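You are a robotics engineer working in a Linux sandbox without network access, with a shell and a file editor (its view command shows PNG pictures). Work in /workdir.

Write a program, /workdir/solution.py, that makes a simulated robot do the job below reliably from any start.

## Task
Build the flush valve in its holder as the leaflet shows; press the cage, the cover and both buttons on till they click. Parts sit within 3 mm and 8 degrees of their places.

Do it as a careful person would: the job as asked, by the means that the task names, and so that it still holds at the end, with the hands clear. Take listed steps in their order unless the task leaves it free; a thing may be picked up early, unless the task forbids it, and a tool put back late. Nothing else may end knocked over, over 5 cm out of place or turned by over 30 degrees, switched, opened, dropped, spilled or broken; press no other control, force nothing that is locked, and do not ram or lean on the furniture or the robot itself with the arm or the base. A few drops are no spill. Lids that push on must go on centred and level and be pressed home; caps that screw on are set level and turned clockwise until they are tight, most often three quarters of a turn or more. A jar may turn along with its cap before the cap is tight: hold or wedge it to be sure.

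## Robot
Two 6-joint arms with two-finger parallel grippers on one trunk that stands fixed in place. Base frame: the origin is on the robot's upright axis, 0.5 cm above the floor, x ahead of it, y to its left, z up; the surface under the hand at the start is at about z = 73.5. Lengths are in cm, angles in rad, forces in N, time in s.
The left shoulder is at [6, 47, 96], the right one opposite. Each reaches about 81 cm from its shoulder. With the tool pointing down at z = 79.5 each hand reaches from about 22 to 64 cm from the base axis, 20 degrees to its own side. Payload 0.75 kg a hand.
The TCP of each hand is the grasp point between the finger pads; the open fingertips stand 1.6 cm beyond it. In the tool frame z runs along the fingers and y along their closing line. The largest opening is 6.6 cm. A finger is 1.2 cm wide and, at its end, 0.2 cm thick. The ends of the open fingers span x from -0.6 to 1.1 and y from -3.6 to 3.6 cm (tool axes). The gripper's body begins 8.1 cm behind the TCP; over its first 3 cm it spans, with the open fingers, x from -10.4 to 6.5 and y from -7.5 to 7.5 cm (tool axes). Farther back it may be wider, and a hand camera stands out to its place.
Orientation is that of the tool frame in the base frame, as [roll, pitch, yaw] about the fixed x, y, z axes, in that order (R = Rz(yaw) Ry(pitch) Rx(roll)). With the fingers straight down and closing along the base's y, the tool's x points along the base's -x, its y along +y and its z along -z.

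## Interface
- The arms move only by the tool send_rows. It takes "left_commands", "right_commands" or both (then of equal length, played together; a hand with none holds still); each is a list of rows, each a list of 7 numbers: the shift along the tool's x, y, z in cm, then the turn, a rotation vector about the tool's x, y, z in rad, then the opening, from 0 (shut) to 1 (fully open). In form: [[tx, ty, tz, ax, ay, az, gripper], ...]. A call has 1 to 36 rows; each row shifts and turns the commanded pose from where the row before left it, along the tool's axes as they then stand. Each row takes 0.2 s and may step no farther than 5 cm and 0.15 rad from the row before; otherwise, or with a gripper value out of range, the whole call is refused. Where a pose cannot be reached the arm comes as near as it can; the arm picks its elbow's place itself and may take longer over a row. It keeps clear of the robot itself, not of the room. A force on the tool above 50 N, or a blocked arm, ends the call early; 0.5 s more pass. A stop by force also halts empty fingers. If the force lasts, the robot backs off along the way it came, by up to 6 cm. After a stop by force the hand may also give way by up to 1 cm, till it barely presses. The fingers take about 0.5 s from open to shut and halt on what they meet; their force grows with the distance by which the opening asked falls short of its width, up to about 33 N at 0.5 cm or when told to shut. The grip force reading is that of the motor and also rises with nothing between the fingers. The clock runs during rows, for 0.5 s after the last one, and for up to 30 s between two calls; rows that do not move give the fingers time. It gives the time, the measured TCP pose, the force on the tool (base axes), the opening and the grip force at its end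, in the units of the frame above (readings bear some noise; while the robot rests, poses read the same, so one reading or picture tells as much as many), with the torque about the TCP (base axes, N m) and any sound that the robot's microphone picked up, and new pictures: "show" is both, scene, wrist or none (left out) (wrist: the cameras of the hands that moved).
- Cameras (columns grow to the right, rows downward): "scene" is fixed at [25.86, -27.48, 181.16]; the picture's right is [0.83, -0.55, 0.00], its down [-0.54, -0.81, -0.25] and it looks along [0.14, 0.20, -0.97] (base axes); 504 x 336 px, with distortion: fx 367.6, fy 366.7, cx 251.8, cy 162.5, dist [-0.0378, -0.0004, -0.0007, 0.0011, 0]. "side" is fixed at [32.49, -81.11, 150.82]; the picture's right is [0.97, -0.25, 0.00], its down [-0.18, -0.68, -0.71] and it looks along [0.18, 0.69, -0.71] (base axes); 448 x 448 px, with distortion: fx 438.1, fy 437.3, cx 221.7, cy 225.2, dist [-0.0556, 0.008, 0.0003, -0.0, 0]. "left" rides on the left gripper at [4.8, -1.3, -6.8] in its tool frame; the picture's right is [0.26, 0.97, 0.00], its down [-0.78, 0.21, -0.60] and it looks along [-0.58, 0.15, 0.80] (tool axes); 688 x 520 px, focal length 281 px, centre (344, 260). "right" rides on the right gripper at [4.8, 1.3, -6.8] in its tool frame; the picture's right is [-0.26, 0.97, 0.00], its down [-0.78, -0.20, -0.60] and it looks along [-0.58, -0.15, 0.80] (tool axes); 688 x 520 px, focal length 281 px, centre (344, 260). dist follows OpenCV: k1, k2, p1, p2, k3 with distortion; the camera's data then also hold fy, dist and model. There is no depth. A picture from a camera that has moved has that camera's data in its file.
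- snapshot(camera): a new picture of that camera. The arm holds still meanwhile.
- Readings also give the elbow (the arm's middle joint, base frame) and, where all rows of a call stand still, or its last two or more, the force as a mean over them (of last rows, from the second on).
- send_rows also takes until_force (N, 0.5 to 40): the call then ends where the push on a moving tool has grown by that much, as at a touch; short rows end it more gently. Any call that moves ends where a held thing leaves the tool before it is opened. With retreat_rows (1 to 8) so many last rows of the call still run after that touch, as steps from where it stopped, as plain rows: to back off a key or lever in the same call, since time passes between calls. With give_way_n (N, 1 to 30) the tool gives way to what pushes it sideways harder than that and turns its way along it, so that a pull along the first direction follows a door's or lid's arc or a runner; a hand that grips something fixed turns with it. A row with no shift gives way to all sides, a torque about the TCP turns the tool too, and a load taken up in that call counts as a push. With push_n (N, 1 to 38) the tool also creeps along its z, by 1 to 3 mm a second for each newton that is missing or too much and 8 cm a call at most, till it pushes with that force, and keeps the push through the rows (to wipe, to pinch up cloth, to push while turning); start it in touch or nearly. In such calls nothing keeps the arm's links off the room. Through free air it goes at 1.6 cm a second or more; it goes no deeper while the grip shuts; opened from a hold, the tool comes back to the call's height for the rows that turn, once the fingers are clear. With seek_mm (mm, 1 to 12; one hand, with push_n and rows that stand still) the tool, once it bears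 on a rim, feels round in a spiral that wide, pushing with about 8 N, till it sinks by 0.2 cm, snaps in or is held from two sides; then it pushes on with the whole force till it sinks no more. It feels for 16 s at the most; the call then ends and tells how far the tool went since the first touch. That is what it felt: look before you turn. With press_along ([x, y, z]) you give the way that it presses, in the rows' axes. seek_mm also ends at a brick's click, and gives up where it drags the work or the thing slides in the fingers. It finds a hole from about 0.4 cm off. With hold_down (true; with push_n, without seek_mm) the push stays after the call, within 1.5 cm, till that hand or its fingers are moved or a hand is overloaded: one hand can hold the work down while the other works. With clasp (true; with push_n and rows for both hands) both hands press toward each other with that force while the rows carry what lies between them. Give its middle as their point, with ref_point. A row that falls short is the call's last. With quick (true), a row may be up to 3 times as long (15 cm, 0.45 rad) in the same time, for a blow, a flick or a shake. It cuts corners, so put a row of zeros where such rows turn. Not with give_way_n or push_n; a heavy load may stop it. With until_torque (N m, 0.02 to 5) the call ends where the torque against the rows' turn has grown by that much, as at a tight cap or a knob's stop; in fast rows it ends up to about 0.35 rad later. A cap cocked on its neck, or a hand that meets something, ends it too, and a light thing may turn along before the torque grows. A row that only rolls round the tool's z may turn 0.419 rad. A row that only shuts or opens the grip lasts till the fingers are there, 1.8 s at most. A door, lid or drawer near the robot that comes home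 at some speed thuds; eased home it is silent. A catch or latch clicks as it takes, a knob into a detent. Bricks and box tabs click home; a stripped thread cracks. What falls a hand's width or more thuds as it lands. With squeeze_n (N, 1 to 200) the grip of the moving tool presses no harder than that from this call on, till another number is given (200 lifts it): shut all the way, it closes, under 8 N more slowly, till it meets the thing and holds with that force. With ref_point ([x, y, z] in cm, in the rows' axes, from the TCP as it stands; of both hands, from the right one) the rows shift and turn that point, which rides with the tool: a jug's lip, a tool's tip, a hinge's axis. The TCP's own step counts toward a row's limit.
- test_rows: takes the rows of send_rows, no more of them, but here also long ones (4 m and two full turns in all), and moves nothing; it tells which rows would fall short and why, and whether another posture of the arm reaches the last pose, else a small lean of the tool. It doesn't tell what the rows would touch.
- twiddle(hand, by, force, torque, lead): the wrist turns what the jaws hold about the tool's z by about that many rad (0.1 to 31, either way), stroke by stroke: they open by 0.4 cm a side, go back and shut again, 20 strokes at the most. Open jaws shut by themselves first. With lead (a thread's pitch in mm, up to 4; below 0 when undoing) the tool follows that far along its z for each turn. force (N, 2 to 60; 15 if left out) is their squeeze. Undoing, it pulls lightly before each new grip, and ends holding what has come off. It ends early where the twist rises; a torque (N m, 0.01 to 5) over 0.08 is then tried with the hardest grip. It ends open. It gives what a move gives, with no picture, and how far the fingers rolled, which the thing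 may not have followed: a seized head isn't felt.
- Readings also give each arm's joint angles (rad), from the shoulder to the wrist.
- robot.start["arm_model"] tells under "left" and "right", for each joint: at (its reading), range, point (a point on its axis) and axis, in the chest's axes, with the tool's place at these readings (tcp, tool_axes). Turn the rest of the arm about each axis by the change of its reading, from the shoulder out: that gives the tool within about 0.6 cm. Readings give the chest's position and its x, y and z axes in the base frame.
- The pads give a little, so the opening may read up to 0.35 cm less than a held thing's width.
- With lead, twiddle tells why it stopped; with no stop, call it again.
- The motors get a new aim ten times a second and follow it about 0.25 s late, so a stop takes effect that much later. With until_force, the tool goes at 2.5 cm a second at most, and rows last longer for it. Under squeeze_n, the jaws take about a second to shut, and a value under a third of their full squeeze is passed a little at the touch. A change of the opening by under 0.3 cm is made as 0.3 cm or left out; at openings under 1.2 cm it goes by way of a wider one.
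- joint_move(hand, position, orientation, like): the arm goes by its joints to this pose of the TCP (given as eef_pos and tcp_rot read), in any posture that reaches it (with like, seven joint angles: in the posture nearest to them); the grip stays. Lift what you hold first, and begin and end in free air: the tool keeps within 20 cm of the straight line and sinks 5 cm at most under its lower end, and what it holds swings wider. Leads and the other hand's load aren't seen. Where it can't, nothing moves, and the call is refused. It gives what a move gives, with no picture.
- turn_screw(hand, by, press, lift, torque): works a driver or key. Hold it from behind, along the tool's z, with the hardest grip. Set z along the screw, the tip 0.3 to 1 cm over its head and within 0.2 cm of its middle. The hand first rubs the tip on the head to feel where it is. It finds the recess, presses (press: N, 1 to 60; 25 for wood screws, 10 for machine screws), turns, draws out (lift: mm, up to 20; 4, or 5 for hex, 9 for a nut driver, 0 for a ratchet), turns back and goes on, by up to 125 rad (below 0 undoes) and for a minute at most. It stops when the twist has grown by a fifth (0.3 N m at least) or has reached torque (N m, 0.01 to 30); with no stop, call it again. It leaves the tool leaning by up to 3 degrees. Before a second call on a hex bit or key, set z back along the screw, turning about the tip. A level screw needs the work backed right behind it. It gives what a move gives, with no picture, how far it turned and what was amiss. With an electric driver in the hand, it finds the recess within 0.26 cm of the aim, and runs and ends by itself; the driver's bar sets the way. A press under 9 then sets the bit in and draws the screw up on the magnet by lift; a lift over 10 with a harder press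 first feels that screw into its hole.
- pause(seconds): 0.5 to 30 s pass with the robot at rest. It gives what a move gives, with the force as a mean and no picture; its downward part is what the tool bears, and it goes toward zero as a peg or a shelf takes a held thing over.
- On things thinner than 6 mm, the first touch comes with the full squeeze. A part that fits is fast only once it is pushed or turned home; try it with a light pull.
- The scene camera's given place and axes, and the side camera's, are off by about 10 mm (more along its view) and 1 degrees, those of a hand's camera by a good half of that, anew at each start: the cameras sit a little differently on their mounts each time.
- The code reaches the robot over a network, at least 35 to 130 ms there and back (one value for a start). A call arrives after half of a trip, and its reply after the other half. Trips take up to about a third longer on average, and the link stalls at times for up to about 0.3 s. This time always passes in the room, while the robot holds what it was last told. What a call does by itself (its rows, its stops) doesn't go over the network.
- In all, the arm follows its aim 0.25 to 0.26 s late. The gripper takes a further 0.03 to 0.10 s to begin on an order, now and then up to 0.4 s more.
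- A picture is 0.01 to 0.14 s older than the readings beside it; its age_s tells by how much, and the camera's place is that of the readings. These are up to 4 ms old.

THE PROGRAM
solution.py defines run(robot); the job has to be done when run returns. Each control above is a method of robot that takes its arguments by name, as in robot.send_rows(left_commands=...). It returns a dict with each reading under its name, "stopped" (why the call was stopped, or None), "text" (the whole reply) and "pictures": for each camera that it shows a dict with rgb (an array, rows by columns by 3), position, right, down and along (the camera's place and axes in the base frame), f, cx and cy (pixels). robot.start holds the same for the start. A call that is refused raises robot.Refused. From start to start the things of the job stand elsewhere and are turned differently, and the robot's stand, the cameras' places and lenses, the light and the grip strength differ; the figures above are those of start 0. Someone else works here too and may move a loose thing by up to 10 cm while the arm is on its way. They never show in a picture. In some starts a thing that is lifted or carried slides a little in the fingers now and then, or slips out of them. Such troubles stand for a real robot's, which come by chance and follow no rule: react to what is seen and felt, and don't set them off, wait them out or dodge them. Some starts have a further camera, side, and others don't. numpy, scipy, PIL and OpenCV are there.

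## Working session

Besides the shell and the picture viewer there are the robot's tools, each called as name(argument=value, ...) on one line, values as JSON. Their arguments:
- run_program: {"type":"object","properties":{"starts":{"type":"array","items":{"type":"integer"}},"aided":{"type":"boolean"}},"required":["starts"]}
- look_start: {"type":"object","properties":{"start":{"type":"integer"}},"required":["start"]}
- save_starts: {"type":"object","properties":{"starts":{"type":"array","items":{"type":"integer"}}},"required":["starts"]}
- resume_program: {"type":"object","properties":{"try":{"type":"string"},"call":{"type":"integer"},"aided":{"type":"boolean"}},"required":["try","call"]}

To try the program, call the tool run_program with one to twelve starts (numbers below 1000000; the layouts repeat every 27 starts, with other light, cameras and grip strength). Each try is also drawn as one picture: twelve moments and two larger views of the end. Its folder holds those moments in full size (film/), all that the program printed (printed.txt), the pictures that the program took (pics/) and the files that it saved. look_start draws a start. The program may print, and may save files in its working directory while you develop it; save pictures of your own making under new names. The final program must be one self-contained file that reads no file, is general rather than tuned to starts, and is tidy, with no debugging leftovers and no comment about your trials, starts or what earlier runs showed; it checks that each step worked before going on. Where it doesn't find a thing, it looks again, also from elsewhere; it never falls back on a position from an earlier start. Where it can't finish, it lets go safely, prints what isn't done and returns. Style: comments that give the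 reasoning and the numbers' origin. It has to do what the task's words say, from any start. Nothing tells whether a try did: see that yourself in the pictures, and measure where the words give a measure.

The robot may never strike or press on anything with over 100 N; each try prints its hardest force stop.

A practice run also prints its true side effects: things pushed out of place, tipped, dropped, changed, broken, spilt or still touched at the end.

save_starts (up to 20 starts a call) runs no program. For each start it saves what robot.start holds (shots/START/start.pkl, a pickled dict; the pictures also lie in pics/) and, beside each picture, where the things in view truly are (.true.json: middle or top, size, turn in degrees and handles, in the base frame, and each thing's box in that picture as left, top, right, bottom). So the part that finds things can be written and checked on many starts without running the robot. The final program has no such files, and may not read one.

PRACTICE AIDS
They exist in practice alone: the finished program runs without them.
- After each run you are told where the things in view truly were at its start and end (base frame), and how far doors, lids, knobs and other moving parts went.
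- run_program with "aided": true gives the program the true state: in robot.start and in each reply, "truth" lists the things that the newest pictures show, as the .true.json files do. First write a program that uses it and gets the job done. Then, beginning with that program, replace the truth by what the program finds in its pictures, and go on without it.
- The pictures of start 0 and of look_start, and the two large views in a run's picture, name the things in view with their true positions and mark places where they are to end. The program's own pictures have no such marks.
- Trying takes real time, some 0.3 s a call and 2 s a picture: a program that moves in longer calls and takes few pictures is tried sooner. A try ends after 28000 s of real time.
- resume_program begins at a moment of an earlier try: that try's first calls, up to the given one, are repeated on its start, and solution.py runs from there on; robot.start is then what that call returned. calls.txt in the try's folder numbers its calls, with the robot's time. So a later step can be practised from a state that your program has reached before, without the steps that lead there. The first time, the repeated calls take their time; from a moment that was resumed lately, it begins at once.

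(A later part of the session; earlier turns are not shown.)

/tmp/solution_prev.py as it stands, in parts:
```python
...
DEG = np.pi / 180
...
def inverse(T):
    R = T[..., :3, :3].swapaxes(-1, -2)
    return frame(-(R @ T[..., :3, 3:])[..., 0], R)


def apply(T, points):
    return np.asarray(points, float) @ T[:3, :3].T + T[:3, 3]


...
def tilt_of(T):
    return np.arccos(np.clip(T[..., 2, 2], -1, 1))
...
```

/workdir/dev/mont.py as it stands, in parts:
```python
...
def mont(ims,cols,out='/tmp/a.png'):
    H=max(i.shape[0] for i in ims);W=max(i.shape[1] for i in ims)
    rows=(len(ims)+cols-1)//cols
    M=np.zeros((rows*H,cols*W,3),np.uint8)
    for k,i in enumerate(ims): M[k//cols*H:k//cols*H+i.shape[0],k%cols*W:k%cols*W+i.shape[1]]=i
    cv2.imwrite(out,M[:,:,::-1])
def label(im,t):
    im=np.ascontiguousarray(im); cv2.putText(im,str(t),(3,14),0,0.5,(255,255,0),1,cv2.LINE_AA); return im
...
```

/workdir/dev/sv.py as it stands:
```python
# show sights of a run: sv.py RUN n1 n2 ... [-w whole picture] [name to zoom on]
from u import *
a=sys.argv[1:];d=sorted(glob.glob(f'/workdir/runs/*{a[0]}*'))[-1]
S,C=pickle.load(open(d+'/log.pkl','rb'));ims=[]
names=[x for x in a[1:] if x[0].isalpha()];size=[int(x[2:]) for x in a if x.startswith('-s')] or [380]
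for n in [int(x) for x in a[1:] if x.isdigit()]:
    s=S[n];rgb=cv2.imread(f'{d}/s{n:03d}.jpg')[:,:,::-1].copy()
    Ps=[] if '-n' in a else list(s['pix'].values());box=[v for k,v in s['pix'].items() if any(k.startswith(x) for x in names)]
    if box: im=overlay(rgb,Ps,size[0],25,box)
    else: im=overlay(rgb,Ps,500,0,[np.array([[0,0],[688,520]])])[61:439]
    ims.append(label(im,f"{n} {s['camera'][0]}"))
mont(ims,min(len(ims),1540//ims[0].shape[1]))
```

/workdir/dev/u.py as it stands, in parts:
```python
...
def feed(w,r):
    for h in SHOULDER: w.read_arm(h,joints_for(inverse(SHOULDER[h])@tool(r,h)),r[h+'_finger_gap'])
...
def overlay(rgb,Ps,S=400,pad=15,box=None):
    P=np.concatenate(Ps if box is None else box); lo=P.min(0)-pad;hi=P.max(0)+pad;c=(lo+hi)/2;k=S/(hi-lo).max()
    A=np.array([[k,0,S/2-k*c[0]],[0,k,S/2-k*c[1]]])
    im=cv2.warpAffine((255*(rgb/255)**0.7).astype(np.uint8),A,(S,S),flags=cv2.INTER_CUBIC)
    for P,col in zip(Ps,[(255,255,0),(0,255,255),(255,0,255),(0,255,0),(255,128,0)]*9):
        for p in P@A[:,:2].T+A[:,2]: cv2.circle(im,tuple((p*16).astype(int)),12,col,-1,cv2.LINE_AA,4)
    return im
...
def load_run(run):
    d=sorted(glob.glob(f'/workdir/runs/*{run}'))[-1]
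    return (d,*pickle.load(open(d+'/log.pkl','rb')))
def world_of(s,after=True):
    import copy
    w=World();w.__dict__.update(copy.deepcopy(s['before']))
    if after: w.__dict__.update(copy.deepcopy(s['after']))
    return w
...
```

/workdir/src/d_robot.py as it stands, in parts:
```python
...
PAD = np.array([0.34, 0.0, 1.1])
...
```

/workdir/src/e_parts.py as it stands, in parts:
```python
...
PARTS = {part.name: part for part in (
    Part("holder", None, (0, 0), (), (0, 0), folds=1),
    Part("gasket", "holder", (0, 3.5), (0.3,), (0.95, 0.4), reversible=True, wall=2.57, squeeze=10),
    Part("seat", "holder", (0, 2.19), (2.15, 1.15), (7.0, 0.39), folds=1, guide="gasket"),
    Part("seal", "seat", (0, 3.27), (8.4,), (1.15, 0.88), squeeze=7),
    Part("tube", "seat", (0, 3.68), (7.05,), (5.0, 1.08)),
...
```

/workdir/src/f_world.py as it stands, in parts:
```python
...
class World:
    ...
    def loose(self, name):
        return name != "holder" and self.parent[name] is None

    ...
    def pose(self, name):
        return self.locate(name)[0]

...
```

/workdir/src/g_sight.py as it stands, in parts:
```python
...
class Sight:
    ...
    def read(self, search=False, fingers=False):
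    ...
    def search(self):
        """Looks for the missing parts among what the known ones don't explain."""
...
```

run_program(starts=[3,31,34,35,38,39,40,55,56,59], aided=true)

```text
start 3: the program ran to its end; ended at 831 s after 605 calls; force stops 0; side effects: none; picture: runs/017_start3/film.png
truly, at the start (base frame, cm): tank gasket middle [58.5, 19.2, 74.5], turned -105.0 degrees; valve seat middle [35.0, 3.9, 79.7], turned 108.0 degrees; valve seal middle [55.6, -9.9, 74.6], turned -169.0 degrees; lift tube middle [50.6, 32.3, 77.6], turned 90.0 degrees; green float middle [56.8, 45.1, 75.0], turned -175.0 degrees; blue float middle [47.8, 46.5, 75.4], turned 110.0 degrees; overflow pipe middle [45.7, -10.8, 79.9], turned -65.0 degrees; overflow funnel middle [34.5, -22.3, 75.4], turned -174.0 degrees; valve cage middle [62.7, 3.3, 76.5], turned -167.0 degrees; top cover middle [60.7, -34.8, 75.1], turned 111.0 degrees; big button middle [40.6, -7.5, 74.7], turned -137.0 degrees; small button middle [64.3, -5.0, 74.7], turned -6.0 degrees
truly, at the end (base frame, cm): tank gasket middle [53.6, 7.4, 77.8], turned -165.0 degrees; valve seat middle [53.5, 5.5, 81.8], turned -95.0 degrees; valve seal middle [53.7, 7.3, 79.8], turned 146.0 degrees; lift tube middle [53.6, 7.3, 83.2], turned 2.0 degrees; green float middle [53.6, 7.3, 81.8], turned 38.0 degrees; blue float middle [53.6, 7.3, 84.1], turned 8.0 degrees; overflow pipe middle [53.2, 2.4, 84.6], turned -107.0 degrees; overflow funnel middle [53.3, 2.4, 90.6], turned 130.0 degrees; valve cage middle [53.7, 7.3, 83.1], turned -140.0 degrees; top cover middle [53.5, 5.3, 88.0], turned -95.0 degrees; big button middle [53.7, 8.3, 89.1], turned -95.0 degrees; small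 button middle [53.6, 6.1, 89.1], turned 86.0 degrees
The valve is built.
605 sim 831.00 real 1491.72 pictures 223

start 31: the program ran to its end; ended at 252 s after 185 calls; force stops 0; side effects: none; picture: runs/017_start31/film.png
truly, at the start (base frame, cm): tank gasket middle [27.1, 19.8, 75.4], turned -39.0 degrees; valve seat middle [39.3, 16.4, 80.8], turned 123.0 degrees; valve seal middle [51.6, 43.1, 75.5], turned -26.0 degrees; lift tube middle [63.7, 21.6, 78.6], turned 36.0 degrees; green float middle [56.5, 22.4, 75.9], turned 2.0 degrees; blue float middle [33.6, 1.1, 76.3], turned 25.0 degrees; overflow pipe middle [47.9, -25.2, 81.0], turned -63.0 degrees; overflow funnel middle [54.0, -49.7, 76.3], turned 11.0 degrees; valve cage middle [55.6, -18.0, 77.5], turned -80.0 degrees; top cover middle [35.2, -9.2, 76.1], turned 25.0 degrees; big button middle [45.7, -13.3, 75.6], turned -136.0 degrees; small button middle [35.8, -19.5, 75.6], turned 151.0 degrees
truly, at the end (base frame, cm): tank gasket middle [47.3, -0.9, 78.8], turned 22.0 degrees; valve seat middle [56.8, 32.7, 77.1], turned 66.0 degrees; valve seal middle [60.9, 28.7, 77.0], turned 76.0 degrees; lift tube middle [63.7, 21.6, 78.6], turned 36.0 degrees; green float middle [56.5, 22.4, 75.9], turned 2.0 degrees; blue float middle [33.6, 1.1, 76.3], turned 25.0 degrees; overflow pipe middle [47.9, -25.2, 81.0], turned -63.0 degrees; overflow funnel middle [54.0, -49.7, 76.3], turned 11.0 degrees; valve cage middle [55.6, -18.0, 77.5], turned -80.0 degrees; top cover middle [35.2, -9.2, 76.1], turned 25.0 degrees; big button middle [45.7, -13.3, 75.6], turned -136.0 degrees; small button middle [35.8, -19.5, 75.6], turned 151.0 degrees
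seal: it doesn't go in
seal: the left arm can't reach there
seal: the left arm can't reach there
seal: the left arm can't reach there
seal: the left arm can't reach there
seal: the left arm can't reach there
seal: the left arm can't reach there
seal: the left arm can't reach there
seal: the left arm can't reach there
Not fitted: seal, tube, green float, blue float, cage, pipe, cover, funnel, big button, small button
185 sim 252.10 real 404.53 pictures 89

start 34: the program ran to its end; ended at 748 s after 560 calls; force stops 0; side effects: none; picture: runs/017_start34/film.png
truly, at the start (base frame, cm): tank gasket middle [27.8, 3.5, 74.2], turned 164.0 degrees; valve seat middle [47.8, 27.7, 79.6], turned 72.0 degrees; valve seal middle [42.5, -13.9, 74.3], turned -110.0 degrees; lift tube middle [37.2, 41.6, 77.4], turned -145.0 degrees; green float middle [66.9, 28.4, 74.7], turned -149.0 degrees; blue float middle [37.3, 9.9, 75.1], turned -1.0 degrees; overflow pipe middle [49.4, -11.8, 79.8], turned -54.0 degrees; overflow funnel middle [54.5, -41.4, 75.1], turned 122.0 degrees; valve cage middle [57.8, -10.2, 76.3], turned 116.0 degrees; top cover middle [31.4, -28.0, 74.9], turned -37.0 degrees; big button middle [38.8, -1.1, 74.4], turned -130.0 degrees; small button middle [48.5, -17.0, 74.4], turned 5.0 degrees
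truly, at the end (base frame, cm): tank gasket middle [48.3, 2.4, 77.6], turned -74.0 degrees; valve seat middle [48.3, 0.3, 81.8], turned -88.0 degrees; valve seal middle [48.3, 2.3, 79.8], turned -23.0 degrees; lift tube middle [48.3, 2.3, 83.3], turned -131.0 degrees; green float middle [48.3, 2.3, 81.8], turned 166.0 degrees; blue float middle [48.3, 2.2, 84.2], turned -27.0 degrees; overflow pipe middle [48.4, -2.9, 84.7], turned 45.0 degrees; overflow funnel middle [48.4, -3.0, 91.0], turned 154.0 degrees; valve cage middle [48.3, 2.3, 83.2], turned -133.0 degrees; top cover middle [48.3, 0.2, 88.3], turned -88.0 degrees; big button middle [48.2, 3.3, 89.4], turned -89.0 degrees; small button middle [48.3, 1.0, 89.4], turned 93.0 degrees
cover: it isn't between the fingers
Not fitted: gasket
560 sim 747.80 real 1506.66 pictures 209

start 35: the program ran to its end; ended at 817 s after 623 calls; force stops 0; side effects: none; picture: runs/017_start35/film.png
truly, at the start (base frame, cm): tank gasket middle [30.6, -2.2, 75.1], turned 46.0 degrees; valve seat middle [42.3, 3.5, 80.2], turned -93.0 degrees; valve seal middle [43.5, 29.1, 75.2], turned 126.0 degrees; lift tube middle [50.1, 26.2, 78.1], turned 167.0 degrees; green float middle [56.9, 20.2, 75.6], turned 12.0 degrees; blue float middle [70.4, 34.0, 76.0], turned 29.0 degrees; overflow pipe middle [46.6, -27.9, 80.4], turned -117.0 degrees; overflow funnel middle [63.8, -5.2, 76.0], turned 139.0 degrees; valve cage middle [58.2, -16.0, 77.1], turned 125.0 degrees; top cover middle [63.5, -38.7, 75.7], turned -73.0 degrees; big button middle [43.4, -15.0, 75.3], turned 46.0 degrees; small button middle [39.2, -8.0, 75.3], turned -40.0 degrees
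truly, at the end (base frame, cm): tank gasket middle [49.8, 1.4, 78.3], turned -9.0 degrees; valve seat middle [49.9, -0.4, 82.2], turned -87.0 degrees; valve seal middle [49.8, 1.3, 80.3], turned 159.0 degrees; lift tube middle [49.7, 1.4, 83.6], turned 83.0 degrees; green float middle [49.7, 1.3, 82.2], turned -30.0 degrees; blue float middle [49.7, 1.4, 84.5], turned 36.0 degrees; overflow pipe middle [50.1, -3.4, 84.9], turned -123.0 degrees; overflow funnel middle [50.1, -3.4, 90.8], turned 94.0 degrees; valve cage middle [49.8, 1.4, 83.5], turned -132.0 degrees; top cover middle [49.9, -0.6, 88.3], turned -87.0 degrees; big button middle [49.7, 2.3, 89.3], turned -87.0 degrees; small button middle [49.8, 0.2, 89.3], turned -88.0 degrees
tube: the left arm can't reach there
The valve is built.
623 sim 817.00 real 1826.14 pictures 235

start 38: the program ran to its end; ended at 808 s after 617 calls; force stops 0; side effects: none; picture: runs/017_start38/film.png
truly, at the start (base frame, cm): tank gasket middle [35.0, 3.4, 73.6], turned 116.0 degrees; valve seat middle [57.1, 27.5, 78.9], turned 19.0 degrees; valve seal middle [66.8, 10.7, 73.7], turned 119.0 degrees; lift tube middle [45.7, 29.1, 76.7], turned 147.0 degrees; green float middle [59.7, 41.5, 74.1], turned 62.0 degrees; blue float middle [43.8, 39.3, 74.5], turned 100.0 degrees; overflow pipe middle [57.7, -12.4, 79.1], turned -102.0 degrees; overflow funnel middle [53.6, -6.2, 74.5], turned 2.0 degrees; valve cage middle [44.4, -10.2, 75.7], turned 74.0 degrees; top cover middle [48.4, -20.4, 74.3], turned -6.0 degrees; big button middle [58.9, -17.5, 73.8], turned 74.0 degrees; small button middle [67.9, -34.8, 73.8], turned 62.0 degrees
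truly, at the end (base frame, cm): tank gasket middle [49.0, 10.2, 76.9], turned 161.0 degrees; valve seat middle [49.1, 8.3, 81.0], turned -86.0 degrees; valve seal middle [48.9, 10.2, 79.0], turned 64.0 degrees; lift tube middle [48.9, 10.2, 82.5], turned 148.0 degrees; green float middle [49.0, 10.1, 81.0], turned 28.0 degrees; blue float middle [48.9, 10.2, 83.3], turned -19.0 degrees; overflow pipe middle [49.4, 5.2, 83.8], turned 7.0 degrees; overflow funnel middle [49.5, 5.2, 89.9], turned 9.0 degrees; valve cage middle [49.0, 10.2, 82.4], turned -130.0 degrees; top cover middle [49.1, 8.1, 87.3], turned -85.0 degrees; big button middle [48.9, 11.1, 88.4], turned -83.0 degrees; small button middle [49.1, 8.9, 88.4], turned -84.0 degrees
The valve is built.
617 sim 808.20 real 1454.00 pictures 224

start 39: the program ran to its end; ended at 847 s after 630 calls; force stops 0; side effects: none; picture: runs/017_start39/film.png
truly, at the start (base frame, cm): tank gasket middle [34.8, 34.9, 73.7], turned -27.0 degrees; valve seat middle [44.6, 16.0, 78.8], turned 11.0 degrees; valve seal middle [64.7, 8.8, 73.8], turned -128.0 degrees; lift tube middle [51.5, 39.7, 76.7], turned -165.0 degrees; green float middle [43.6, -0.4, 74.2], turned 5.0 degrees; blue float middle [48.5, 24.6, 74.6], turned 101.0 degrees; overflow pipe middle [62.2, -13.9, 78.9], turned -104.0 degrees; overflow funnel middle [37.7, -15.0, 74.6], turned -109.0 degrees; valve cage middle [34.1, 6.4, 75.7], turned 59.0 degrees; top cover middle [51.2, -20.5, 74.3], turned -46.0 degrees; big button middle [54.3, -31.7, 73.9], turned -11.0 degrees; small button middle [60.2, -31.1, 73.9], turned 73.0 degrees
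truly, at the end (base frame, cm): tank gasket middle [50.9, 8.3, 76.9], turned 49.0 degrees; valve seat middle [51.1, 6.3, 80.8], turned -86.0 degrees; valve seal middle [51.0, 8.2, 78.9], turned -70.0 degrees; lift tube middle [50.9, 8.2, 82.2], turned 105.0 degrees; green float middle [50.9, 8.3, 80.8], turned -29.0 degrees; blue float middle [51.0, 8.3, 83.0], turned 22.0 degrees; overflow pipe middle [51.3, 3.4, 83.5], turned 8.0 degrees; overflow funnel middle [51.3, 3.4, 89.3], turned -111.0 degrees; valve cage middle [51.0, 8.2, 82.1], turned 49.0 degrees; top cover middle [51.1, 6.2, 86.8], turned -85.0 degrees; big button middle [50.9, 9.1, 87.9], turned 95.0 degrees; small button middle [51.1, 7.0, 87.9], turned 94.0 degrees
The valve is built.
630 sim 847.00 real 1730.09 pictures 222

start 40: the program ran to its end; ended at 851 s after 626 calls; force stops 0; side effects: none; picture: runs/017_start40/film.png
truly, at the start (base frame, cm): tank gasket middle [54.4, 18.9, 73.8], turned 29.0 degrees; valve seat middle [39.9, 37.8, 79.0], turned 147.0 degrees; valve seal middle [35.5, 22.0, 73.9], turned -23.0 degrees; lift tube middle [60.3, 6.4, 76.9], turned -16.0 degrees; green float middle [64.6, 32.9, 74.3], turned 117.0 degrees; blue float middle [63.9, 19.7, 74.7], turned -8.0 degrees; overflow pipe middle [41.9, -17.0, 79.2], turned -124.0 degrees; overflow funnel middle [47.8, -28.3, 74.7], turned -160.0 degrees; valve cage middle [55.9, -3.2, 75.8], turned -24.0 degrees; top cover middle [32.0, 6.0, 74.5], turned -63.0 degrees; big button middle [59.6, -17.3, 74.0], turned 98.0 degrees; small button middle [29.3, -4.6, 74.0], turned -154.0 degrees
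truly, at the end (base frame, cm): tank gasket middle [48.1, 5.4, 77.1], turned 25.0 degrees; valve seat middle [48.0, 3.6, 81.1], turned -93.0 degrees; valve seal middle [48.1, 5.4, 79.1], turned -105.0 degrees; lift tube middle [48.1, 5.5, 82.5], turned -34.0 degrees; green float middle [48.1, 5.5, 81.1], turned 62.0 degrees; blue float middle [48.1, 5.5, 83.4], turned -25.0 degrees; overflow pipe middle [47.8, 0.5, 83.9], turned -49.0 degrees; overflow funnel middle [47.8, 0.5, 89.9], turned -167.0 degrees; valve cage middle [48.1, 5.4, 82.4], turned -48.0 degrees; top cover middle [48.0, 3.4, 87.3], turned -93.0 degrees; big button middle [48.1, 6.4, 88.4], turned 87.0 degrees; small button middle [48.0, 4.2, 88.4], turned -94.0 degrees
seal: the left arm fell short (stopped in row 7 (left hand): the held thing left the tool; the commanded pose is now the measured one)
The valve is built.
626 sim 850.50 real 1986.53 pictures 225

start 55: the program ran to its end; ended at 842 s after 676 calls; force stops 0; side effects: none; picture: runs/017_start55/film.png
truly, at the start (base frame, cm): tank gasket middle [31.3, 3.4, 74.2], turned 46.0 degrees; valve seat middle [43.9, 18.5, 79.5], turned -127.0 degrees; valve seal middle [35.4, 40.4, 74.3], turned -32.0 degrees; lift tube middle [54.9, 20.1, 77.3], turned -83.0 degrees; green float middle [32.7, -7.8, 74.7], turned 17.0 degrees; blue float middle [47.7, 31.8, 75.1], turned -3.0 degrees; overflow pipe middle [44.4, -26.8, 79.7], turned -77.0 degrees; overflow funnel middle [48.5, -19.3, 75.1], turned 148.0 degrees; valve cage middle [56.7, -0.9, 76.3], turned 2.0 degrees; top cover middle [62.3, -13.5, 74.9], turned -71.0 degrees; big button middle [52.6, -40.2, 74.4], turned -23.0 degrees; small button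 middle [56.3, -28.0, 74.4], turned -168.0 degrees
truly, at the end (base frame, cm): tank gasket middle [47.8, -0.3, 77.5], turned 0.0 degrees; valve seat middle [47.9, -2.2, 81.6], turned -89.0 degrees; valve seal middle [47.8, -0.2, 79.6], turned -136.0 degrees; lift tube middle [47.8, -0.3, 83.1], turned -61.0 degrees; green float middle [47.8, -0.2, 81.6], turned -22.0 degrees; blue float middle [47.8, -0.3, 84.0], turned -60.0 degrees; overflow pipe middle [48.0, -5.3, 84.5], turned 1.0 degrees; overflow funnel middle [48.0, -5.2, 90.6], turned 144.0 degrees; valve cage middle [47.8, -0.3, 83.0], turned 136.0 degrees; top cover middle [47.9, -2.3, 87.9], turned -88.0 degrees; big button middle [47.8, 0.6, 89.0], turned 92.0 degrees; small button middle [47.9, -1.5, 89.0], turned -88.0 degrees
pipe: it doesn't go in
cover: it has turned too far in the fingers
The valve is built.
676 sim 842.30 real 1811.85 pictures 242

start 56: the program ran to its end; ended at 467 s after 278 calls; force stops 0; side effects: none; picture: runs/017_start56/film.png
truly, at the start (base frame, cm): tank gasket middle [31.3, -4.9, 74.1], turned 113.0 degrees; valve seat middle [34.1, 13.8, 79.3], turned -169.0 degrees; valve seal middle [57.3, -4.7, 74.2], turned -164.0 degrees; lift tube middle [44.3, 4.8, 77.2], turned 63.0 degrees; green float middle [39.0, -10.7, 74.6], turned 158.0 degrees; blue float middle [55.4, 5.5, 75.0], turned -127.0 degrees; overflow pipe middle [48.6, -30.4, 79.5], turned -84.0 degrees; overflow funnel middle [55.1, -27.7, 75.0], turned 38.0 degrees; valve cage middle [58.0, -39.7, 76.1], turned 156.0 degrees; top cover middle [52.8, -17.7, 74.8], turned 104.0 degrees; big button middle [65.2, -48.2, 74.3], turned 107.0 degrees; small button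 middle [34.4, -35.0, 74.3], turned 62.0 degrees
truly, at the end (base frame, cm): tank gasket middle [49.2, -4.3, 77.4], turned -160.0 degrees; valve seat middle [36.9, -17.2, 75.8], turned -156.0 degrees; valve seal middle [36.8, -11.9, 75.6], turned 22.0 degrees; lift tube middle [44.3, 4.8, 77.2], turned 63.0 degrees; green float middle [39.4, -31.5, 74.6], turned 141.0 degrees; blue float middle [55.4, 5.5, 75.0], turned -127.0 degrees; overflow pipe middle [48.6, -30.4, 79.5], turned -84.0 degrees; overflow funnel middle [55.1, -27.7, 75.0], turned 38.0 degrees; valve cage middle [58.0, -39.7, 76.1], turned 156.0 degrees; top cover middle [52.8, -17.7, 74.8], turned 104.0 degrees; big button middle [65.2, -48.2, 74.3], turned 107.0 degrees; small button middle [34.4, -35.0, 74.3], turned 62.0 degrees
seal: the right arm fell short (stopped in row 4 (right hand): the held thing left the tool; the commanded pose is now the measured one)
seal: it doesn't show clearly in the hand
seal: the left arm fell short (stopped in row 5 (left hand): the held thing left the tool; the commanded pose is now the measured one)
seal: the left arm fell short (stopped in row 7 (left hand): the held thing left the tool; the commanded pose is now the measured one)
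seal: the right arm can't reach there
seal: the right arm fell short (stopped in row 24 (right hand): the held thing left the tool; the commanded pose is now the measured one)
seal: no grip reaches it
seal: no grip reaches it
seal: no grip reaches it
Not fitted: seal, tube, green float, blue float, cage, pipe, cover, funnel, big button, small button
278 sim 466.70 real 561.53 pictures 117

start 59: the program ran to its end; ended at 812 s after 584 calls; force stops 0; side effects: none; picture: runs/017_start59/film.png
truly, at the start (base frame, cm): tank gasket middle [56.8, 21.6, 74.7], turned 14.0 degrees; valve seat middle [32.3, 39.0, 80.1], turned 69.0 degrees; valve seal middle [55.7, 52.3, 74.8], turned 98.0 degrees; lift tube middle [50.4, 30.4, 77.9], turned 2.0 degrees; green float middle [57.5, 6.6, 75.2], turned -32.0 degrees; blue float middle [39.9, 24.8, 75.6], turned -47.0 degrees; overflow pipe middle [66.3, -11.6, 80.2], turned -102.0 degrees; overflow funnel middle [49.7, -32.9, 75.6], turned -31.0 degrees; valve cage middle [48.9, -14.2, 76.8], turned 20.0 degrees; top cover middle [25.1, -0.9, 75.4], turned -21.0 degrees; big button middle [45.8, -3.5, 74.9], turned -134.0 degrees; small button middle [63.7, -3.6, 74.9], turned 124.0 degrees; valve leaflet middle [76.9, 21.4, 86.8], turned -92.0 degrees
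truly, at the end (base frame, cm): tank gasket middle [47.2, 9.4, 78.1], turned 52.0 degrees; valve seat middle [47.4, 7.6, 82.2], turned -83.0 degrees; valve seal middle [47.2, 9.5, 80.3], turned 19.0 degrees; lift tube middle [47.3, 9.5, 83.7], turned -74.0 degrees; green float middle [47.3, 9.5, 82.3], turned -37.0 degrees; blue float middle [47.3, 9.5, 84.6], turned -36.0 degrees; overflow pipe middle [47.8, 4.4, 85.1], turned 5.0 degrees; overflow funnel middle [47.7, 4.3, 91.3], turned 38.0 degrees; valve cage middle [47.2, 9.5, 83.6], turned -129.0 degrees; top cover middle [47.5, 7.5, 88.6], turned -83.0 degrees; big button middle [47.1, 10.4, 89.8], turned 96.0 degrees; small button middle [47.4, 8.2, 89.8], turned -83.0 degrees
blue float: it isn't between the fingers
The valve is built.
584 sim 811.90 real 1533.13 pictures 217
```

```bash
cd /workdir && dev/tr '017*' seal | sed 's/[0-9]*:refit in hand/R/g' | cut -c1-900
```

```text
start3 @96 plan:right 45 s0 0.27 3.00 L(-4.5,1.5,111;2°) 102~2 88~3 L(-0.6,-2.8,88;1°) 78 78 78p4 L(-0.7,0.9,79;3°) L(0.4,-1.6,91;3°) 78 78 75p4 L(0.6,1.7,76;3°) 75~3 74p7 66p13 62p13 55p15 48p15 42p16 34p16 27p16 18p17 10p15 2p15 0p15 L(0.5,0.6,-0;1°) 158:placed 8.7 8.2 0.3 -0.3 0.2 0.4 -0. 0.
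start31 @90 plan:left 30 s0 0.00 2.38 L(0.3,3.,113;0°) 106~2 94~3 L(-2.9,0.1,94;1°) 82 82~3 81p4~2 L(1.2,1.7,82;4°) L(-0.6,-0.9,92;2°) 82 82 81p4~2 L(0.3,1.5,81;5°) L(1.3,-1.3,92;2°) 82 81~2 81p4 R 0.60 0.61 L(0.8,0.9,81;6°) L(2.,-3.7,92;3°) 81 81 81p4 R 0.64 0.53 L(0.1,0.3,81;6°) R 0.55 1.45 L(-0.7,-3.2,88;15°) 82~2 81~2 81p4 R 0.70 0.79 L(-0.6,0.7,81;7°) R 0.54 0.91 L(1.4,1.2,102;6°) 98~3 98p4~3 R 0.57 0.48 L(0.3,3.,99;6°) 171:SETBACK seal it doesn't go in 172:SETBACK seal the left arm can't reach there 173:SETBACK seal the left arm can't reach there 174:SETBACK seal the left arm can't reach there 175:SETBACK seal the left arm can't reach there 176:SETBACK seal the left arm can't reach there 177:SETBACK seal the left arm can't reach there 178:SETBACK seal the left arm can't reach there 179:SETBACK seal the left arm can't reach there 183:!! {'stopped': 'stopped in row 19 (left hand): th
start34 @95 plan:right 30 s0 0.00 2.43 L(1.4,-2.,112;1°) 102~2 96~2 94 L(-0.4,-1.,94;0°) 83 83~3 80p4 79p4 L(0.1,0.2,80;4°) 81~4 74p8 75p8~3 73p16 72p20 L(2.5,-1.7,73;7°) 76~2 74p3~3 73p5~3 72p12 57p18 54p14 39p17 39p12 22p19~2 12p14 11p12 -0p18 L(-0.2,0.5,0;0°) 152:placed 7.7 8. 0.1 0. 1. -0.9 -1. -0.
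start35 @104 plan:left 30 s0 0.02 2.46 L(0.1,-3.,110;1°) 103 95 88 L(-0.9,0.5,88;0°) 78 77 76p4 75p4 L(0.6,-1.6,76;2°) L(0.6,-2.,93;2°) 75 75 75p4 L(0.1,-0.8,75;1°) 75p6 74p10 74p11 72p14 L(-0.5,-0.1,72;1°) 72~3 72p7 71p14 67p20 56p20 49p18 43p18 34p19 28p19 20p19 14p19 8p20 2p20 2p20 L(-0.5,-0.6,2;1°) 173:placed 7.7 8.1 -0.3 -0.3 1.7 -0.9 0.2 0.
start38 @98 plan:left 40 s0 0.57 2.52 L(0.,-1.9,107;0°) 96 90 L(-1.6,-1.4,90;0°) 80 79 78p4 78p4 L(-0.1,0.1,78;2°) 78p6 76p10 L(0.5,0.2,76;1°) 76 75p7 72p13 67p16 61p17 55p19 50p19 42p20 35p19 29p20 22p20 14p20 6p20 1p19 L(-0.2,0.4,0;1°) 151:placed 8.2 8.3 -0.3 0.1 0.3 -0.5 -1. -0.
start39 @103 plan:left 40 s0 1.73 2.53 L(1.,1.2,103;3°) 92 86 L(-1.1,-0.,86;1°) 76 73 R 0.50 2.15 L(-0.,0.1,74;22°) 73 73p6~2 72p13~2 72p20~2 R 0.67 1.98 L(-0.9,-0.8,73;22°) 73 62p6 55p4 48p4 40p5 33p4 25p5 17p4 9p4 3p3 0p5 L(0.6,-0.3,0;1°) 153:placed 6.8 0. 0.2 -0.2 0.2 -0.7 -1. -0.
start40 @92 plan:left 20 s0 0.00 2.39 99:!! {'stopped': 'stopped in row 7 (left hand): the held thing 99:SETBACK seal the left arm fell short (stopped in row 7 (left plan:left 20 s0 0.00 2.39 L(0.6,2.5,109;1°) 98 90 L(-0.2,0.2,90;0°) 77 76 73 L(-0.3,-0.4,73;1°) 70 62p3 55 48p3 40p3 33p3 26p3 17p3 11p3 2p3 0p3 L(0.3,0.6,0;0°) 145:placed 8.6 8.7 -0.3 -0.1 0.3 -0.1 -0.1 -0.
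start55 @93 plan:left 25 s0 0.09 2.38 L(-1.1,5.,109;0°) 100~3 90 L(-1.4,0.2,90;0°) 80 80 77p4 L(0.8,1.5,76;0°) 76~4 66p7 61p5 52p7 46p6 39p7 30p7 26p6 16p8 8p7 0p6 L(-0.3,-0.3,-0;0°) 139:placed 8.8 8.5 -0.5 -0.2 0.1 -0.2 -0.1 -0.
start56 @102 plan:right 45 s0 2.97 2.53 R 0.45 0.65 L(2.,-3.5,106;3°) 97 89 R 0.43 0.90 L(-0.,-0.3,89;2°) 81 80 78p4 78p4 R 0.47 1.66 L(-0.5,0.2,78;9°) 134:!! {'stopped': 'stopped in row 4 (right hand): the held thin 134:SETBACK seal the right arm fell short (stopped in row 4 (rig 138:choose 2.3 4.3 4.3 4.2 3.4 3.1 3.5 3.5 3.4 3. 2.6 2.5 1.9 2. 138:placed 7.4 7.8 -4.5 6.1 80.2 -12. 0.6 0.1 plan:left 65 s0 1.42 2.40 R 0.38 1.22 147:SETBACK seal it doesn't show clearly in the hand 148:!! {'stopped': 'stopped in row 5 (left hand): the held thing 148:SETBACK seal the left arm fell short (stopped in row 5 (left 152:choose 2.3 0. 0. 0. 0. 0. 0. 0. 0. 0. 0. 0. 0. 0. 0. 0. 0. 2 plan:left 65 s0 1.28 2.39 165:!! {'stopped': 'stopped in row 7 (left hand): the held thing 165:SETBACK seal the left arm fell short (stopped in row 7 (left 169:choose 2.5 0. 0. 0. 0. 0. 0. 0. 0. 0. 0. 0. 0. 0. 0. 0. 0. 2 
start59 @91 plan:left 15 s0 0.00 2.38 L(3.,-3.3,110;0°) 102 92 L(-0.4,-0.7,92;0°) 82 79 79 76p4 L(0.5,0.3,78;9°) 77~3 70p7 65p7 59p9 51p9 44p9 37p9 29p10 21p9 13p9 6p9 1p9 1p10 L(0.5,0.3,1;3°) 137:placed 8.6 8.3 0.5 0.1 1.2 1.6 -1.8 0.
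```

```bash
cd /workdir && W=110 dev/lg 017_start31 104 125 'settle|refit'; python3 dev/sv.py 017_start31 66 67 68 69 70 71 80 81 82 83 84 85 86 87 88 seal -n -s300
```

```text
104 sink 0 [-1.1 1.7 105.8 0.2 0. -0. ] [5.5, -6.5, -0.8] 1.67
105 sink 0 [-2.6 0.2 93.6 -0.2 0.6 0. ] [-2.6, 5.5, 0.8] 1.67
106 #65 l 6 seal:0.54/0.3
107 #66 r 10 seal:0.73/0.8
107 error [-2.6 0.2 93.6 -0.2 0.6 0. ] [-2.9 0.1 94.1 -0. 0.6 0. ]
109 sink 0 [-0.4 1.5 82.1 0.3 0.1 -0. ] [0.3, 1.5, 2.4] 1.67
110 sink 1 [1.2 2.6 81.9 0.5 -0.3 0. ] [0.3, -0.2, 8.2] 1.67
111 sink 4 [1.2 1.7 80.6 0.3 -0.5 0. ] [0.1, 0.0, 8.5] 1.71
113 #67 l 6 seal:0.58/2.1
113 in hand change [-0.7 -0.5 0.7 -3.7 3.2 -0. ] 1.71
114 #68 r 10 seal:0.77/1.6
114 error [1.8 2. 80.9 0.3 -0.7 0. ] [1.2 1.7 81.5 -3.1 2.9 0.1]
117 #69 l 5 seat:0.34/1.9 seal:0.48/0.9
118 #70 r 9 seat:0.37/1.4 seal:0.82/1.8
118 error [-0.4 -0.5 91.3 0.3 0.1 -0. ] [-0.6 -0.9 91.6 -0.8 1.3 0. ]
120 sink 0 [0.8 0.3 82. 0.5 -0.6 0. ] [0.2, 0.0, 2.6] 1.67
121 sink 1 [0.8 1.8 81.9 0.3 -0.4 0. ] [-4.1, 5.7, 4.0] 1.67
122 sink 4 [0.4 2. 81.1 0.3 -0.5 0. ] [0.4, 1.1, 10.4] 1.71
124 #71 l 6 seal:0.53/1.9
124 in hand change [-0.3 -0.2 -0.1 -3.5 3.1 -0. ] 1.71
125 #72 r 10 seal:0.83/2.0
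125 error [0.7 1.8 81.1 0.2 -0.7 0. ] [0.3 1.5 81.2 -3.5 3.1 0.1]
```

View /tmp/a.png

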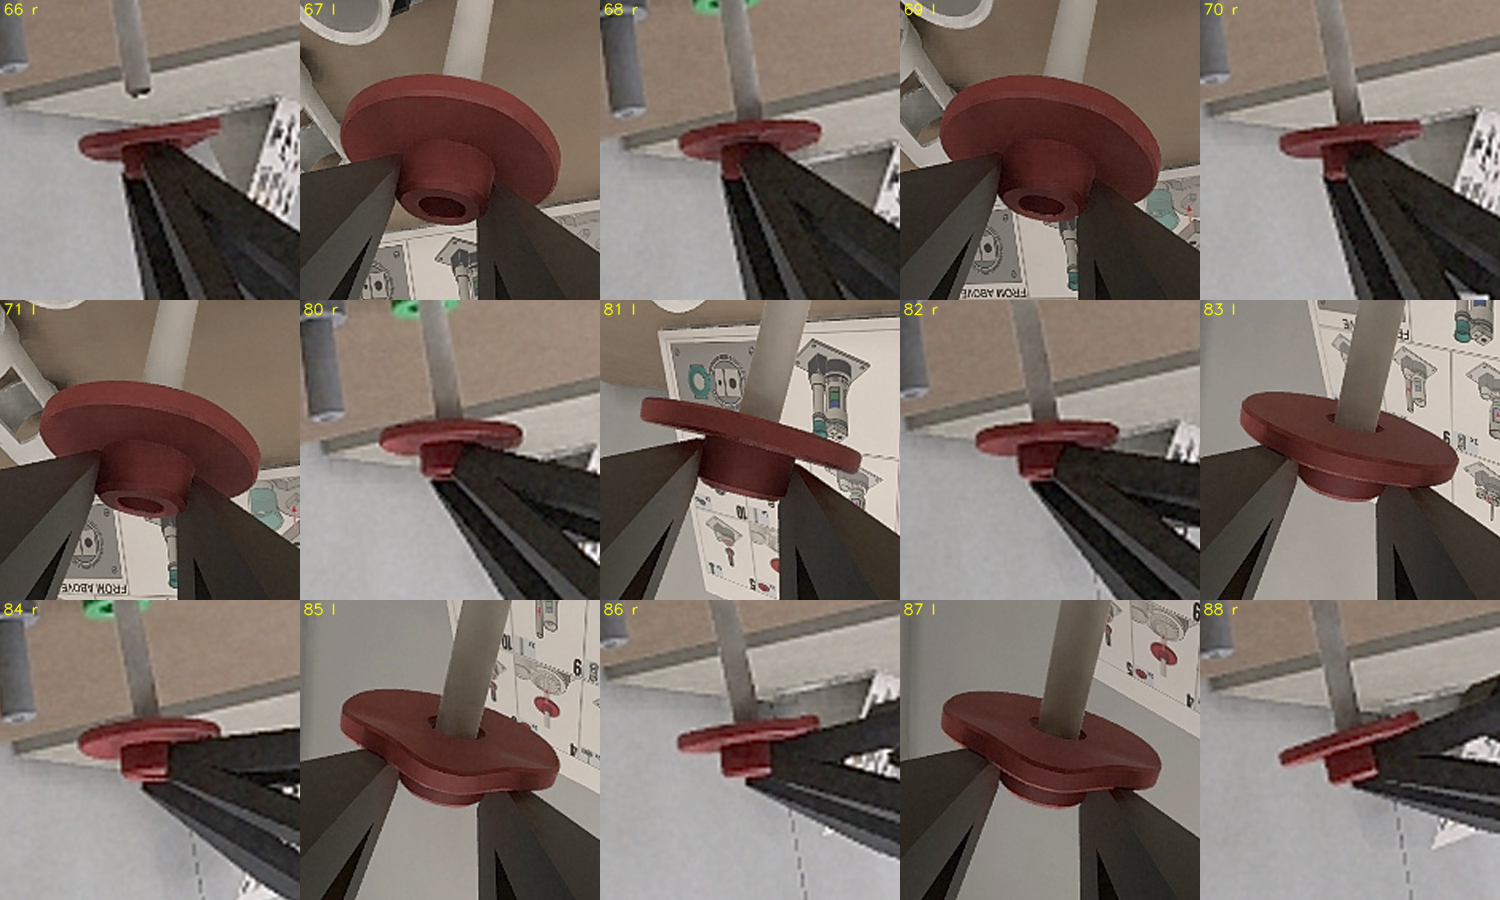

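```bash
cd /workdir && W=120 dev/lg 017_start40 96 106 'settle|refit|plan';echo; W=120 dev/lg 017_start56 106 136 'settle|refit|#'; for d in runs/017*; do grep -A25 "== seal" $d/log.txt | grep -m1 " gap" | cut -d' ' -f3,5,6; done | tr '\n' ';'; grep -h "^\(9[6-9]\|10[0-5]\) #" runs/017_start40/log.txt | cut -c1-10 | tr '\n' ' '; grep -h "^\(1[0-3][0-9]\) #" runs/017_start56/log.txt | cut -c1-10 | tr '\n' ' '
```

```text
97 #61 l 1
98 gap 1.64 expected 1.70 6.40
99 !! {'stopped': 'stopped in row 7 (left hand): the held thing left the tool; the commanded pose is now the measured on
99 SETBACK seal the left arm fell short (stopped in row 7 (left hand): the held thing left the tool; the commanded pose 
102 aim [0.1 0.1 -0.2 0. 0.3 0. ]
103 #62 l 10 seal:0.15/1.2
103 found [('seal', 1.18)] missing set() 0.21
104 aim [-0.1 0.1 -0.2 0. 0. -0.2]
105 #63 l 3

112 gap 1.67 expected 1.72 5.00
114 in hand change [-0.1 -0.1 -0.3 1.2 1.2 -0.1] 1.67
118 in hand change [0.2 -0. -0. 1.9 -1.6 0.1] 1.63
119 error [ 1.4 -2.9 105.7 0.2 -0.8 0. ] [ 2. -3.5 105.9 1.8 -2.4 0. ]
120 sink 0 [-0.9 -0.5 96.7 -0.1 -0.4 -0. ] [-3.5, -3.8, 0.7] 1.63
121 sink 0 [-0.2 -0.4 88.6 -0.4 -0.9 -0. ] [-3.0, -3.6, 0.8] 1.63
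122 in hand change [0. -0.1 0.2 1.4 -1.7 0. ] 1.63
123 error [-0.2 -0.4 88.6 -0.4 -0.9 -0. ] [-0. -0.3 88.8 0.6 -2.4 0. ]
126 sink 0 [0.7 1.5 80.8 0.5 -0. 0. ] [1.1, 1.2, 3.2] 1.63
127 sink 1 [0.4 1.7 79.7 0.5 -0. 0. ] [-2.6, -3.8, 6.8] 1.63
128 sink 4 [0.1 0.9 78. 0.3 0.2 -0. ] [0.6, -0.1, 8.8] 1.63
129 sink 4 [-0.2 1. 77.8 0.1 0.1 -0. ] [0.8, -1.3, 6.6] 1.63
131 in hand change [-0. 0.1 -0.4 -7.9 3.5 0.1] 1.63
132 error [-0.5 0.6 77.8 -0.2 0.1 0. ] [-0.5 0.2 77.8 -8.3 3.2 0.2]
134 !! {'stopped': 'stopped in row 4 (right hand): the held thing left the tool; the commanded pose is now the measured 
134 SETBACK seal the right arm fell short (stopped in row 4 (right hand): the held thing left the tool; the commanded po
1.65 1.70 9.00;1.67 1.76 8.00;1.75 1.78 6.80;1.62 1.66 7.30;1.68 1.72 6.60;1.55 1.65 4.80;1.64 1.70 6.40;1.68 1.73 5.50;1.67 1.72 5.00;1.77 1.75 6.60;97 #61 l 1 103 #62 l  105 #63 l  101 #58 l  102 #59 r  104 #60 r  107 #61 r  114 #62 r  118 #63 r  119 #64 l  122 #65 r  123 #66 l  131 #67 r  132 #68 l  137 #69 l  138 #70 r  
```

```bash
cd /workdir && cat > /tmp/t2.py <<'E'
from u import *
ims=[]
for run,ns in [('017_start40',(60,61,62,64,65)),('017_start56',(61,62,63,65,67)),('017_start56',(68,69,70,72,73))]:
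  d,S,C=load_run(run)
  for n in ns:
    s=S[n];rgb=cv2.imread(f'{d}/s{n:03d}.jpg')[:,:,::-1].copy()
    ims.append(label(overlay(rgb,[],300,40,[s['pix']['seal']]),f'{run} {n}'))
mont(ims,5)
E
dev/py /tmp/t2.py
```

```text
(no output)
```

View /tmp/a.png

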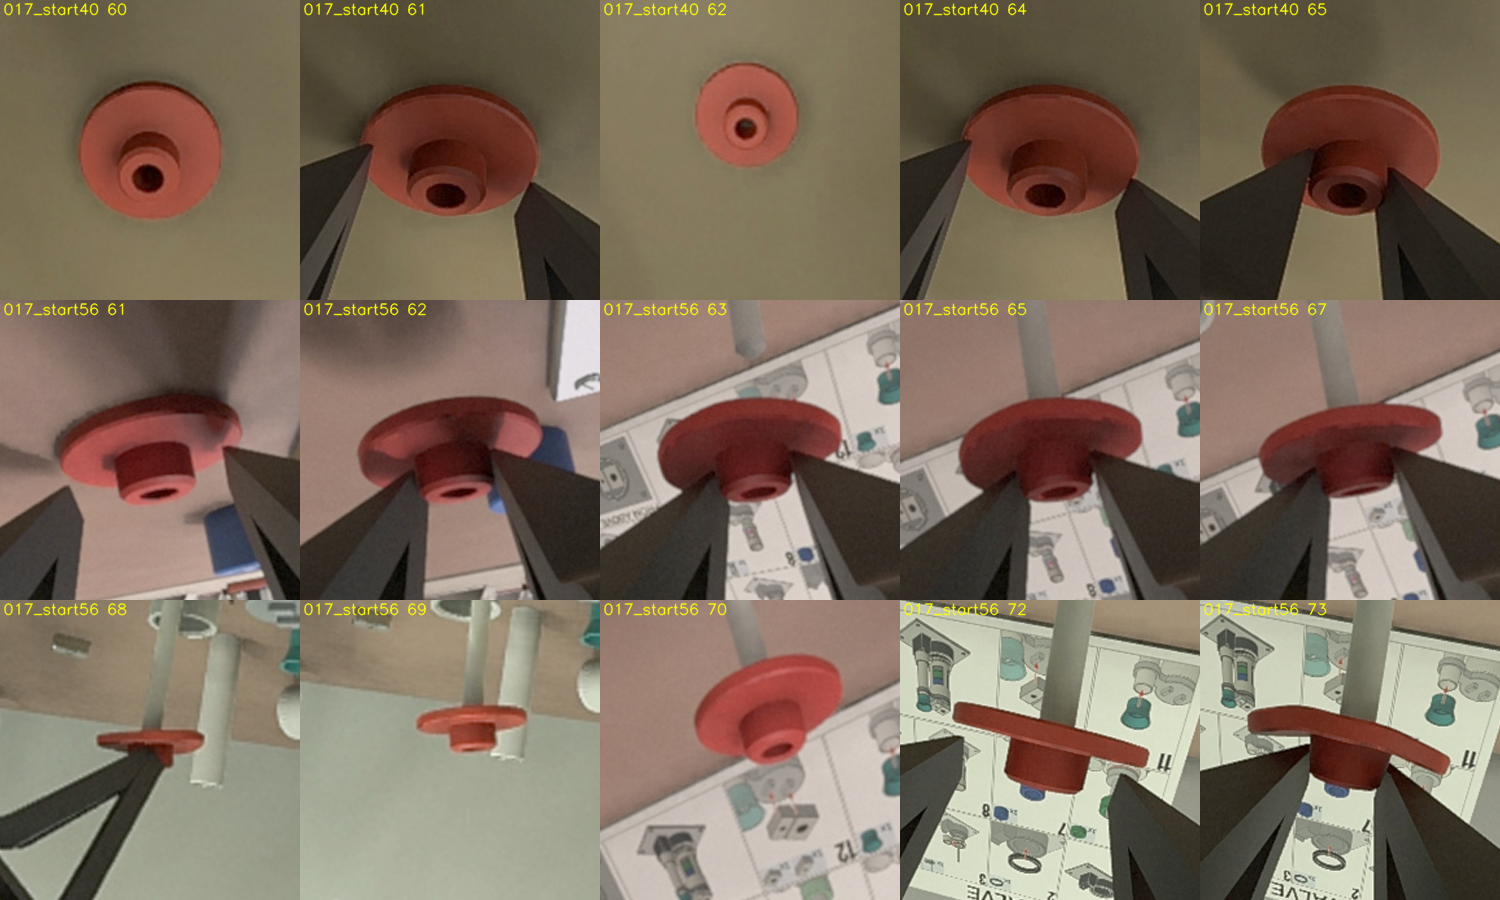

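```bash
cd /workdir && cat > /tmp/t.py <<'E'
from u import *
import re
D=collections.defaultdict(list);R=[]
for d in sorted(glob.glob('runs/01[567]*')):
    L=open(d+'/log.txt').read().split('\n');S,C=pickle.load(open(d+'/log.pkl','rb'))
    for i,l in enumerate(L):
        if l.split()[1:2]==['==']: name=l.split('== ')[1]
        if l.split()[1:2]==['gap']:
            n=int([re.search(r'#(\d+)',x) for x in L[:i] if ' #' in x][-1].group(1));w=world_of(S[n]);side=S[n]['camera'].split()[0]
            if not w.loose(name): continue
            c=int(l.split()[0]);feed(w,C[c-2][3]) if C[c-2][1]=='send_rows' else 0
            p=apply(inverse(w.pose(name))@w.pose(side),PAD)/w.scale
            dz=p[2]-PARTS[name].grip_point[2];D[name].append(dz)
            if name=='seal': R.append((round(dz*10,1),round((np.pi-tilt_of(w.pose(side)))/DEG),round(10*(float(l.split()[2])-float(l.split()[4])),1),round(S[n+1]['sup'].get('seal',[0])[0],2),d[6:8]))
for r in sorted(R): print(*r,end=' | ')
print()
for k,v in D.items(): print(k,np.percentile(v,[0,10,50,90,100])*10)
E
dev/py /tmp/t.py
```

```text
-1.4 30 -4.4 0.58 16 | -1.3 30 -0.3 0.78 15 | -1.2 55 -1.2 0.24 17 | -1.1 10 -1.8 0.57 15 | -1.1 15 0.2 0.78 17 | -0.9 20 -0.5 0.79 16 | -0.8 20 -0.2 0.81 17 | -0.8 25 -0.9 0.68 16 | -0.8 25 0.3 0.74 17 | -0.8 30 -0.9 0.58 17 | -0.8 31 -4.3 0.4 16 | -0.5 46 -4.3 0.49 15 | -0.4 40 -4.0 0.56 15 | -0.4 45 -0.5 0.67 17 | -0.3 30 -4.3 0.4 16 | -0.3 31 -0.3 0.57 17 | -0.2 30 -1.8 0.54 16 | -0.2 45 -0.8 0.5 16 | -0.1 40 -1.3 0.36 16 | 0.0 25 -0.5 0.69 17 | -0.0 25 -0.3 0.83 16 | 0.1 45 -0.5 0.59 17 | 0.2 41 -0.4 0.75 17 | 0.5 30 -0.4 0.8 17 | 0.7 20 -0.6 0.15 17 | 0.7 30 -4.1 0.7 16 | 0.7 40 -1.0 0.53 17 | 0.8 41 -0.7 0.7 16 | 1.0 35 -1.2 0.68 15 | 
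gasket [-3.06 -2.89 -1.33  0.31  0.55]
seat [-3.4  -2.31 -0.27  0.99  1.51]
seal [-1.38 -1.13 -0.34  0.72  0.97]
tube [-3.44 -1.4  -0.5   0.4   1.01]
green float [-4.67 -2.7  -0.37  0.73  1.03]
blue float [-2.79 -1.82 -0.31  0.37  0.55]
cage [-1.07 -0.6   0.08  0.94  2.63]
pipe [-3.66 -2.54 -0.86  1.01  2.11]
cover [-3.35 -1.54 -0.47  0.31  1.03]
funnel [-2.91 -2.5  -0.59  0.21  0.97]
big button [-3.51 -1.67 -0.6   0.62  1.1 ]
small button [-2.61 -1.77 -0.62  0.47  0.67]
```

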